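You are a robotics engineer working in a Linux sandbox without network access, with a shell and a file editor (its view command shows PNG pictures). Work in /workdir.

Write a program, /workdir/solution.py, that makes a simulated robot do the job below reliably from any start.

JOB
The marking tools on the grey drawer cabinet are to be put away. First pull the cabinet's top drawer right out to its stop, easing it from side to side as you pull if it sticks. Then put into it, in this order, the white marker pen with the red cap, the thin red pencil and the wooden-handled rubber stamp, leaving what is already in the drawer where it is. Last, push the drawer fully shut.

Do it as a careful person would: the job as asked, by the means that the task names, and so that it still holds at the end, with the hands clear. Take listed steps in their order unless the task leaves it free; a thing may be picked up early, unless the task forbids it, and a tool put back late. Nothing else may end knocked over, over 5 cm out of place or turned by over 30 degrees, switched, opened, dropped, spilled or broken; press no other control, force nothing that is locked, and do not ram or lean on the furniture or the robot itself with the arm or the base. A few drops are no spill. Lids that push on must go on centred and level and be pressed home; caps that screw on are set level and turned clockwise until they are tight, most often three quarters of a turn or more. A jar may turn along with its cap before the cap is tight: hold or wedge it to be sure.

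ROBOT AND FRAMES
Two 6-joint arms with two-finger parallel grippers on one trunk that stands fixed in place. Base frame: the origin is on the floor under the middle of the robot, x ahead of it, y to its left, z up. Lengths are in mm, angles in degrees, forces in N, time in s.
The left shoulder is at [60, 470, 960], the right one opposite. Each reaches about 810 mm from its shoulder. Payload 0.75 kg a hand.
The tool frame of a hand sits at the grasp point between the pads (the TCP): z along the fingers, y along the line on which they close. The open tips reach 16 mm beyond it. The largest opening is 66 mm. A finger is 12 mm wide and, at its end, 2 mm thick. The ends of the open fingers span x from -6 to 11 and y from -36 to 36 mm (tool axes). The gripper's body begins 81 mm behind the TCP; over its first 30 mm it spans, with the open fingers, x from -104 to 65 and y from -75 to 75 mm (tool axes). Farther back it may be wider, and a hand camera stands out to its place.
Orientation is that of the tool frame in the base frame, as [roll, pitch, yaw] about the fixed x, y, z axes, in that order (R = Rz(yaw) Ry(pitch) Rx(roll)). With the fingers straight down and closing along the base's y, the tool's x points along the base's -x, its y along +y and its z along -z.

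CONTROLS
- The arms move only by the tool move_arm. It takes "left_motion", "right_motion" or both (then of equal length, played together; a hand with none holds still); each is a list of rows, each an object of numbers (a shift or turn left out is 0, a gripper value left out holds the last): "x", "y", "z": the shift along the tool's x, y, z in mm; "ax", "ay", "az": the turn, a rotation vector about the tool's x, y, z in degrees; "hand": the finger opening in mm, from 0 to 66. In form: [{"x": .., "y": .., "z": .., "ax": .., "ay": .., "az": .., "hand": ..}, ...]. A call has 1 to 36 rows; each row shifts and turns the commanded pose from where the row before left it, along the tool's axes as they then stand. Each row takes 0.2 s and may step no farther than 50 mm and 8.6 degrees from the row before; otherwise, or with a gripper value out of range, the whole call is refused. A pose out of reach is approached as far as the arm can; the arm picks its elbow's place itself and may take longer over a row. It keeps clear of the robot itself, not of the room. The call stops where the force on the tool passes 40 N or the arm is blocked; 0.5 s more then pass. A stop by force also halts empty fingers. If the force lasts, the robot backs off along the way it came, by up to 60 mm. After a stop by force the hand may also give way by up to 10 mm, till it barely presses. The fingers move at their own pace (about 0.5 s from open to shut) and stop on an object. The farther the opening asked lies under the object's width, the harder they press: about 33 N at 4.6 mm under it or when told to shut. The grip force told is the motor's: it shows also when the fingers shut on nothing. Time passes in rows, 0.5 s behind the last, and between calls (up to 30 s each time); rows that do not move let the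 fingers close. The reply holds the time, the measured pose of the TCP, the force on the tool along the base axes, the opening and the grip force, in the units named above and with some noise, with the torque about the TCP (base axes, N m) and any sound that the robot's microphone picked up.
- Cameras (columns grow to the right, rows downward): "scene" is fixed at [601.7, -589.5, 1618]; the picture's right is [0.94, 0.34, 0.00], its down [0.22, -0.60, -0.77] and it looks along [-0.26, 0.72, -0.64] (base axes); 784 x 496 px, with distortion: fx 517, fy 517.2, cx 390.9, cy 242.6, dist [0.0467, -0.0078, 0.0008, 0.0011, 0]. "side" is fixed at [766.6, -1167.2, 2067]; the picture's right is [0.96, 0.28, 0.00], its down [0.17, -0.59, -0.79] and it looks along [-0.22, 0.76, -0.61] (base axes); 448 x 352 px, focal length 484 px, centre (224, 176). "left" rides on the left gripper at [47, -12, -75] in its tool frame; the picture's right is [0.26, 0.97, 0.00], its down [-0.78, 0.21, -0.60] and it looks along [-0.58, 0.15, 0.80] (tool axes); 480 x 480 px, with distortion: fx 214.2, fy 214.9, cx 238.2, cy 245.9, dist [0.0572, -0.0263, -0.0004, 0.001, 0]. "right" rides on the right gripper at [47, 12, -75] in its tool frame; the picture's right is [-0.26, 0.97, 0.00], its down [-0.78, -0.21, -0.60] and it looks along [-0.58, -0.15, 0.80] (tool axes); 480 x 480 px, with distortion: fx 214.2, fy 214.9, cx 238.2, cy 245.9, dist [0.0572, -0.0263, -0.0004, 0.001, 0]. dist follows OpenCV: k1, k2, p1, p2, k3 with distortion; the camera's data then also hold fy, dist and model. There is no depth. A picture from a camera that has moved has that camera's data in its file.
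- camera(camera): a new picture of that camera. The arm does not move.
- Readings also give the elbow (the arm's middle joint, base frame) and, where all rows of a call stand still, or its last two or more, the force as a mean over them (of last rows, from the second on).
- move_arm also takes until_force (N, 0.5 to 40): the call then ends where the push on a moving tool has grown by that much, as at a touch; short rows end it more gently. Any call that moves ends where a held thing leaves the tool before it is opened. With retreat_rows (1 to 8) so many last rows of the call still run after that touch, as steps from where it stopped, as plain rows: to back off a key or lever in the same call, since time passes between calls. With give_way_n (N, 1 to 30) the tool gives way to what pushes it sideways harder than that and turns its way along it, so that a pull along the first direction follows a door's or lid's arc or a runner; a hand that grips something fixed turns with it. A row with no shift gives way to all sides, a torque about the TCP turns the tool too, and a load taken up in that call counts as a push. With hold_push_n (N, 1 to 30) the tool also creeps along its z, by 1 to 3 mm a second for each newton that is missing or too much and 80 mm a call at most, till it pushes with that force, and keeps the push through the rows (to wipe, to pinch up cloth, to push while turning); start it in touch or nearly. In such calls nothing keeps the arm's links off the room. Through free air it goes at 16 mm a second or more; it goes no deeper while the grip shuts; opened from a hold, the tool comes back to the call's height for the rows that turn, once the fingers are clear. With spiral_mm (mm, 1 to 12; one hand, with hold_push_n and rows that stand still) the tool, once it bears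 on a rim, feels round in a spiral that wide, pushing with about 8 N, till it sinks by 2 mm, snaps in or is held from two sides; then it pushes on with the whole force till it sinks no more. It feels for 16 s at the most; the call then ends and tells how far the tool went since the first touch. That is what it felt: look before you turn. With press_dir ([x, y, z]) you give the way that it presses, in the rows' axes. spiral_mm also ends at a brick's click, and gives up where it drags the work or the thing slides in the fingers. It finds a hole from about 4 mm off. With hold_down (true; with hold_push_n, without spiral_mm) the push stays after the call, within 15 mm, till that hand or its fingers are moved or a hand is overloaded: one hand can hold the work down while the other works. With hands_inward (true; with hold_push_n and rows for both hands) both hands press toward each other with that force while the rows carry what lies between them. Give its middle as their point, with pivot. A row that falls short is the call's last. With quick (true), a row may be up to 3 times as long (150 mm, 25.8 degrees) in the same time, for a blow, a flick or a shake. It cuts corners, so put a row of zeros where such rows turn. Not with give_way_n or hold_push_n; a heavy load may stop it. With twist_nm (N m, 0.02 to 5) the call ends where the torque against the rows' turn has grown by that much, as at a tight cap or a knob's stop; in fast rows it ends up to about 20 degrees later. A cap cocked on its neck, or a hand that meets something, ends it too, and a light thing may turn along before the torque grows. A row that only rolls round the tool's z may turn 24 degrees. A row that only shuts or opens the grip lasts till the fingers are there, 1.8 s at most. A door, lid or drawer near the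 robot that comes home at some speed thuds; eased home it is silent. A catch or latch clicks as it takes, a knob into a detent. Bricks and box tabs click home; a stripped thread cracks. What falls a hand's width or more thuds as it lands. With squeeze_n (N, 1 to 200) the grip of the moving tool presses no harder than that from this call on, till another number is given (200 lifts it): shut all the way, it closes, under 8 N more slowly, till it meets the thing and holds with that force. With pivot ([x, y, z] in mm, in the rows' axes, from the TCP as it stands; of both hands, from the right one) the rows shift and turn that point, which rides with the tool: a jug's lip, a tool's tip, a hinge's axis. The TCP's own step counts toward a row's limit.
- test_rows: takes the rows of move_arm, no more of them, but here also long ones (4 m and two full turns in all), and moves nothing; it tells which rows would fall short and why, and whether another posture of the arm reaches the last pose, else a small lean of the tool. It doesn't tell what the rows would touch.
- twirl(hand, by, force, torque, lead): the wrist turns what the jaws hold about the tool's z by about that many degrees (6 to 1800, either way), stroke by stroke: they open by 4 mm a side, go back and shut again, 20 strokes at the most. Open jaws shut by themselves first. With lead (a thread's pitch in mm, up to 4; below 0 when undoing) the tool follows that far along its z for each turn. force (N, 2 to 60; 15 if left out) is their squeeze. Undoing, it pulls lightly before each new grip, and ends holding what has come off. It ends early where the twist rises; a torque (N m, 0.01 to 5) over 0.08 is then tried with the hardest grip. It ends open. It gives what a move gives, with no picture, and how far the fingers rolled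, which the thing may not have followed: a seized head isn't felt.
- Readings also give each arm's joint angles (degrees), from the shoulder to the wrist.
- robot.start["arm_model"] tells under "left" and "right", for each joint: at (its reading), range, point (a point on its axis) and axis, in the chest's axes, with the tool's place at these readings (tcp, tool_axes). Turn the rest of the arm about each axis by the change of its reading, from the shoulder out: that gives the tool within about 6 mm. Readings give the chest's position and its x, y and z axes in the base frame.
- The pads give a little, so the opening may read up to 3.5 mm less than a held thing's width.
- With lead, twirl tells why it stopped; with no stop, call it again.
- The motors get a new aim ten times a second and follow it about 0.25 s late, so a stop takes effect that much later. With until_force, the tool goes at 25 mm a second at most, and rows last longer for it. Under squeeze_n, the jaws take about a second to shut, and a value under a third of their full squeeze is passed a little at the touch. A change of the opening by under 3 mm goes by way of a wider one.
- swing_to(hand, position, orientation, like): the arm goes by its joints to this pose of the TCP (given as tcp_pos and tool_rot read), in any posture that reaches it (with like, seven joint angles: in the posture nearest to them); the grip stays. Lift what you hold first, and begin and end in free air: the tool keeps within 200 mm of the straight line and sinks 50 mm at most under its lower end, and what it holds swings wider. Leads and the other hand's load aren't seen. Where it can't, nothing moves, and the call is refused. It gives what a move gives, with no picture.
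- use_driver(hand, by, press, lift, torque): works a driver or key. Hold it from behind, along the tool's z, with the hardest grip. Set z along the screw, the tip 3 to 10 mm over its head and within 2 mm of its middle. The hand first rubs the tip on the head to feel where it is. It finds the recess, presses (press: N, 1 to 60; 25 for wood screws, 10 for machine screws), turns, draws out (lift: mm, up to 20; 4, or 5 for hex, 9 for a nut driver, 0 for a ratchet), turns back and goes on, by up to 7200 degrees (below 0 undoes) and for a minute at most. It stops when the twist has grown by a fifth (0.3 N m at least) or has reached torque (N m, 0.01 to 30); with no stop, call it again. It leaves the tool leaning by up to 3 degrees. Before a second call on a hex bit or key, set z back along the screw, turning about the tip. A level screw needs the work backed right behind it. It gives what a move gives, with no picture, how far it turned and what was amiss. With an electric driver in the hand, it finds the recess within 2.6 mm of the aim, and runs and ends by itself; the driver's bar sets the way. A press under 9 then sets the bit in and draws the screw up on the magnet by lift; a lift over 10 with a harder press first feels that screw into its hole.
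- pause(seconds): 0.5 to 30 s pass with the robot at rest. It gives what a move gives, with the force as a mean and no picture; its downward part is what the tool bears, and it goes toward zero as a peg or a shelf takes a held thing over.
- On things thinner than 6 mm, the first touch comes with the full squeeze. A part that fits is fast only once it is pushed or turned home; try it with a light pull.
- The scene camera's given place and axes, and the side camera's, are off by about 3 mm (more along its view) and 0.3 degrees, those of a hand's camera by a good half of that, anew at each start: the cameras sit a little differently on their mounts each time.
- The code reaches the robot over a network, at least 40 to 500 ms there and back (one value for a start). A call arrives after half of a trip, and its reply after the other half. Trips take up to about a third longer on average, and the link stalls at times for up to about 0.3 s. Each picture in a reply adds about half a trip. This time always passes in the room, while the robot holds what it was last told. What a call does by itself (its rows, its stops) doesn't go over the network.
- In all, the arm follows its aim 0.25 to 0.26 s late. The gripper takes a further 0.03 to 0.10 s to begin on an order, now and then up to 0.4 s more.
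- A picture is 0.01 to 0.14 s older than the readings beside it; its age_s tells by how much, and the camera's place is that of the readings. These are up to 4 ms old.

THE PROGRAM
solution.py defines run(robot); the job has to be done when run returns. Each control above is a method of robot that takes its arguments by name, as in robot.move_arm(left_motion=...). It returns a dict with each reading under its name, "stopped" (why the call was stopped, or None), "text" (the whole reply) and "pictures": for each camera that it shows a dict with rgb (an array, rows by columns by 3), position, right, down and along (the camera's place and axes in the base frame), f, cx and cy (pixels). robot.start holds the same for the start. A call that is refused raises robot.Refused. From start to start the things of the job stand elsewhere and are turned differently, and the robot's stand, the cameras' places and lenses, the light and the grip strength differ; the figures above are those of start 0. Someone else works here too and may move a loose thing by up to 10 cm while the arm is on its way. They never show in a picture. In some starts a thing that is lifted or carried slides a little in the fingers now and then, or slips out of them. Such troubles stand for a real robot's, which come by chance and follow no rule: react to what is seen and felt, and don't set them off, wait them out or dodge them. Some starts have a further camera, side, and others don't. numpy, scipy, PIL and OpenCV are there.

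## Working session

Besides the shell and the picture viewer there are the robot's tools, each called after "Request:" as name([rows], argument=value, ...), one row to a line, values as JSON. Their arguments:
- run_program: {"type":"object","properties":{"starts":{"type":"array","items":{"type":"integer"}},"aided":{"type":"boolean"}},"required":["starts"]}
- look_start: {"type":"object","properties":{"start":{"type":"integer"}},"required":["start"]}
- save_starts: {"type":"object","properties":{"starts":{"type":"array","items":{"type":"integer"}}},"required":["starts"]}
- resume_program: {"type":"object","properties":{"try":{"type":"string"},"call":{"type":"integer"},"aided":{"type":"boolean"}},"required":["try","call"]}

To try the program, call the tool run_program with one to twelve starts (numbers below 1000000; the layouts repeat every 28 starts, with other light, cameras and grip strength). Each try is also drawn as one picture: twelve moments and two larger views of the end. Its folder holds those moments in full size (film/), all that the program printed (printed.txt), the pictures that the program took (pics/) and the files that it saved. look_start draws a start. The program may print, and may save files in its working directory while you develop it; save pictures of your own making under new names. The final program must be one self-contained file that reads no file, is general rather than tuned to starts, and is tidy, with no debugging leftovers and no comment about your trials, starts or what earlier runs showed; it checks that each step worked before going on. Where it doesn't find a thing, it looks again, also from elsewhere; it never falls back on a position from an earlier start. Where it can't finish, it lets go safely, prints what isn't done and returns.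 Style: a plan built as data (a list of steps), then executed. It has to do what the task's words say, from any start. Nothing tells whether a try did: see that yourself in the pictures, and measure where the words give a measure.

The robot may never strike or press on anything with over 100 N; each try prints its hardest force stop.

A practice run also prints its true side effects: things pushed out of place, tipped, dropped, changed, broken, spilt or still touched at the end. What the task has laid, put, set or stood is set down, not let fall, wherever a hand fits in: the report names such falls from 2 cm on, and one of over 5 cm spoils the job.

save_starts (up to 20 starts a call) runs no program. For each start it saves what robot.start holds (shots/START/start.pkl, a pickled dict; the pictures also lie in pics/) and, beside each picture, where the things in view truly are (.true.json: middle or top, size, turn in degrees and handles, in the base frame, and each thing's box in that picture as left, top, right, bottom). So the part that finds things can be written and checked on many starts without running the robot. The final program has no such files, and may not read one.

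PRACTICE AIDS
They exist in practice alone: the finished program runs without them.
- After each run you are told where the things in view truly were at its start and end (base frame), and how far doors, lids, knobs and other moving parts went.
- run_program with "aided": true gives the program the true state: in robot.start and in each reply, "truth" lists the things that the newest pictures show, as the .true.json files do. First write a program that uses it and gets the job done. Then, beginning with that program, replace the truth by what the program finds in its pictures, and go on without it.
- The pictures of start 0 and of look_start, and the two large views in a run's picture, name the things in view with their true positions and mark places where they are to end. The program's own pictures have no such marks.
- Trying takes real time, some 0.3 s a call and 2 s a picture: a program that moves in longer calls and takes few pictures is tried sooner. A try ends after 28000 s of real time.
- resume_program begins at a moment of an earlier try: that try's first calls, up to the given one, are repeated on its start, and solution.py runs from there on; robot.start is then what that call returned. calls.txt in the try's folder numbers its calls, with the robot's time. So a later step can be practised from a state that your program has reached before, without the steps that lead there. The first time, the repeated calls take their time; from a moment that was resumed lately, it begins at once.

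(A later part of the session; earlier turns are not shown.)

View /workdir/dev/a.png

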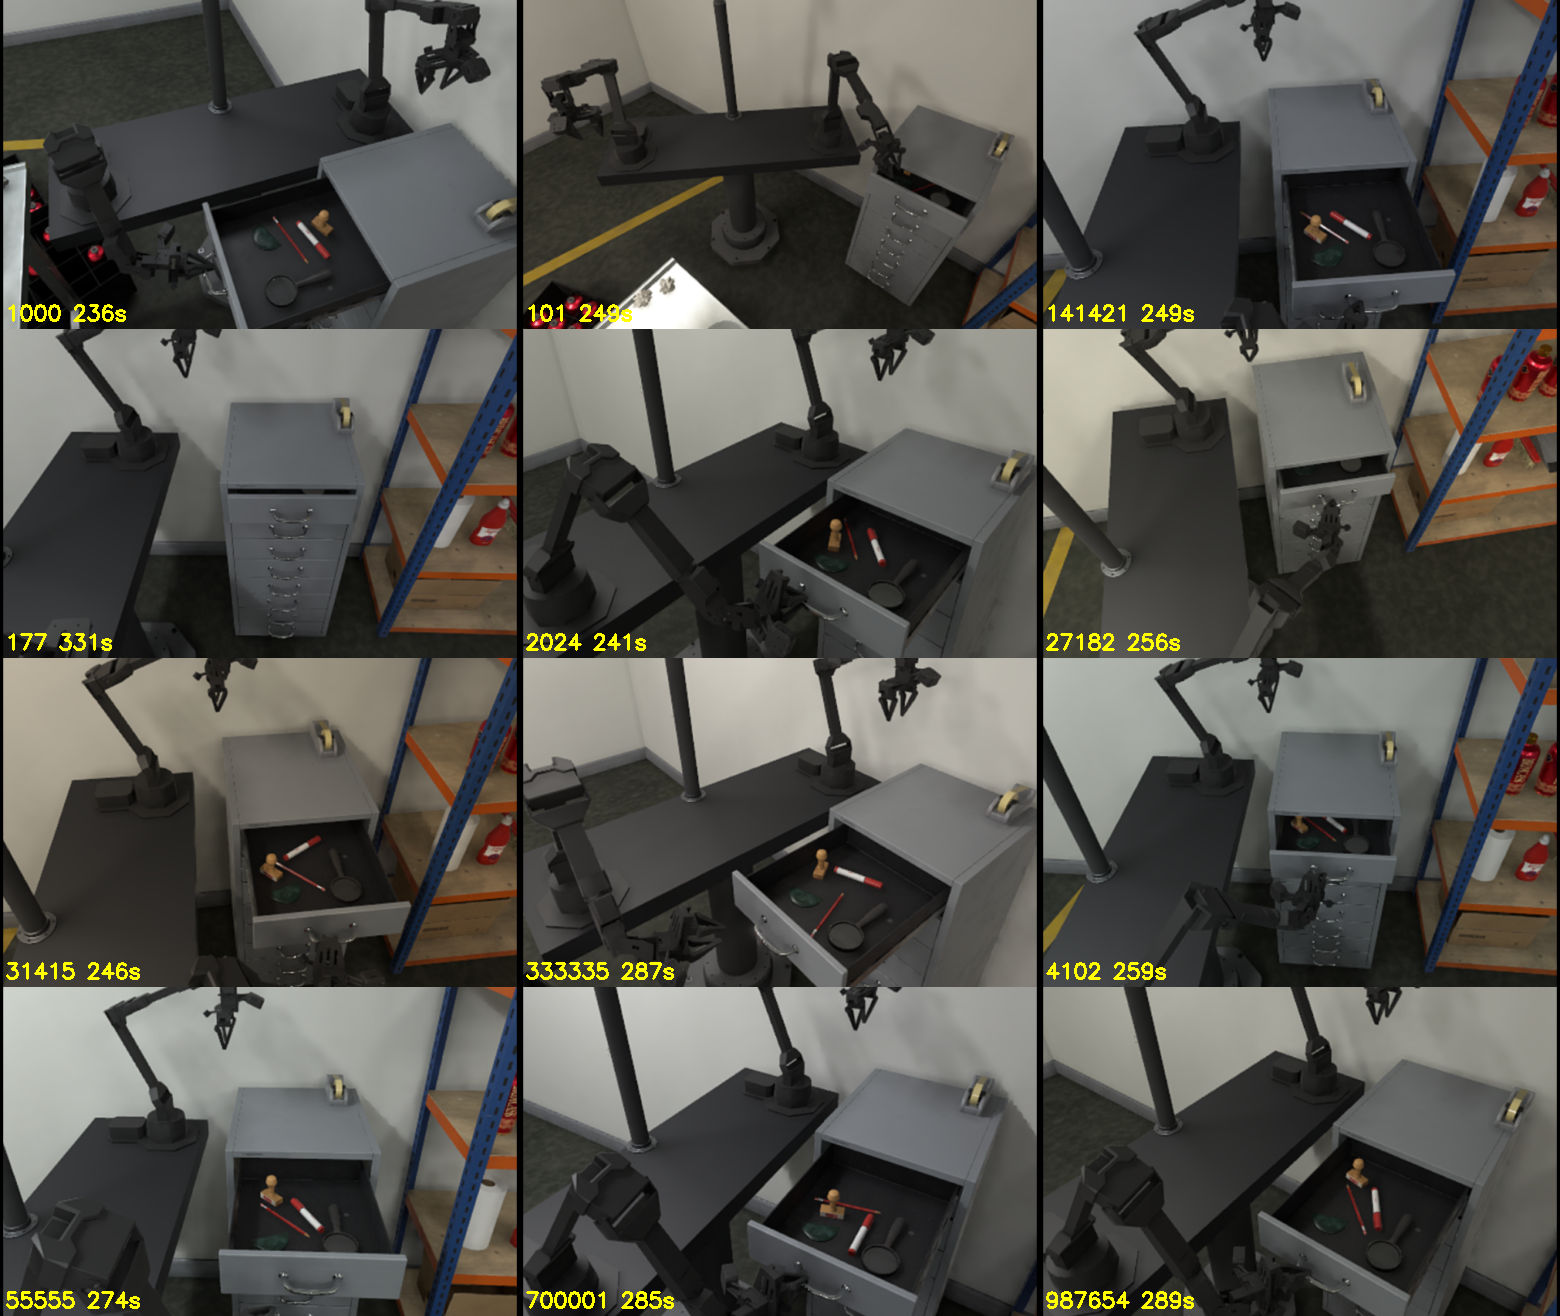

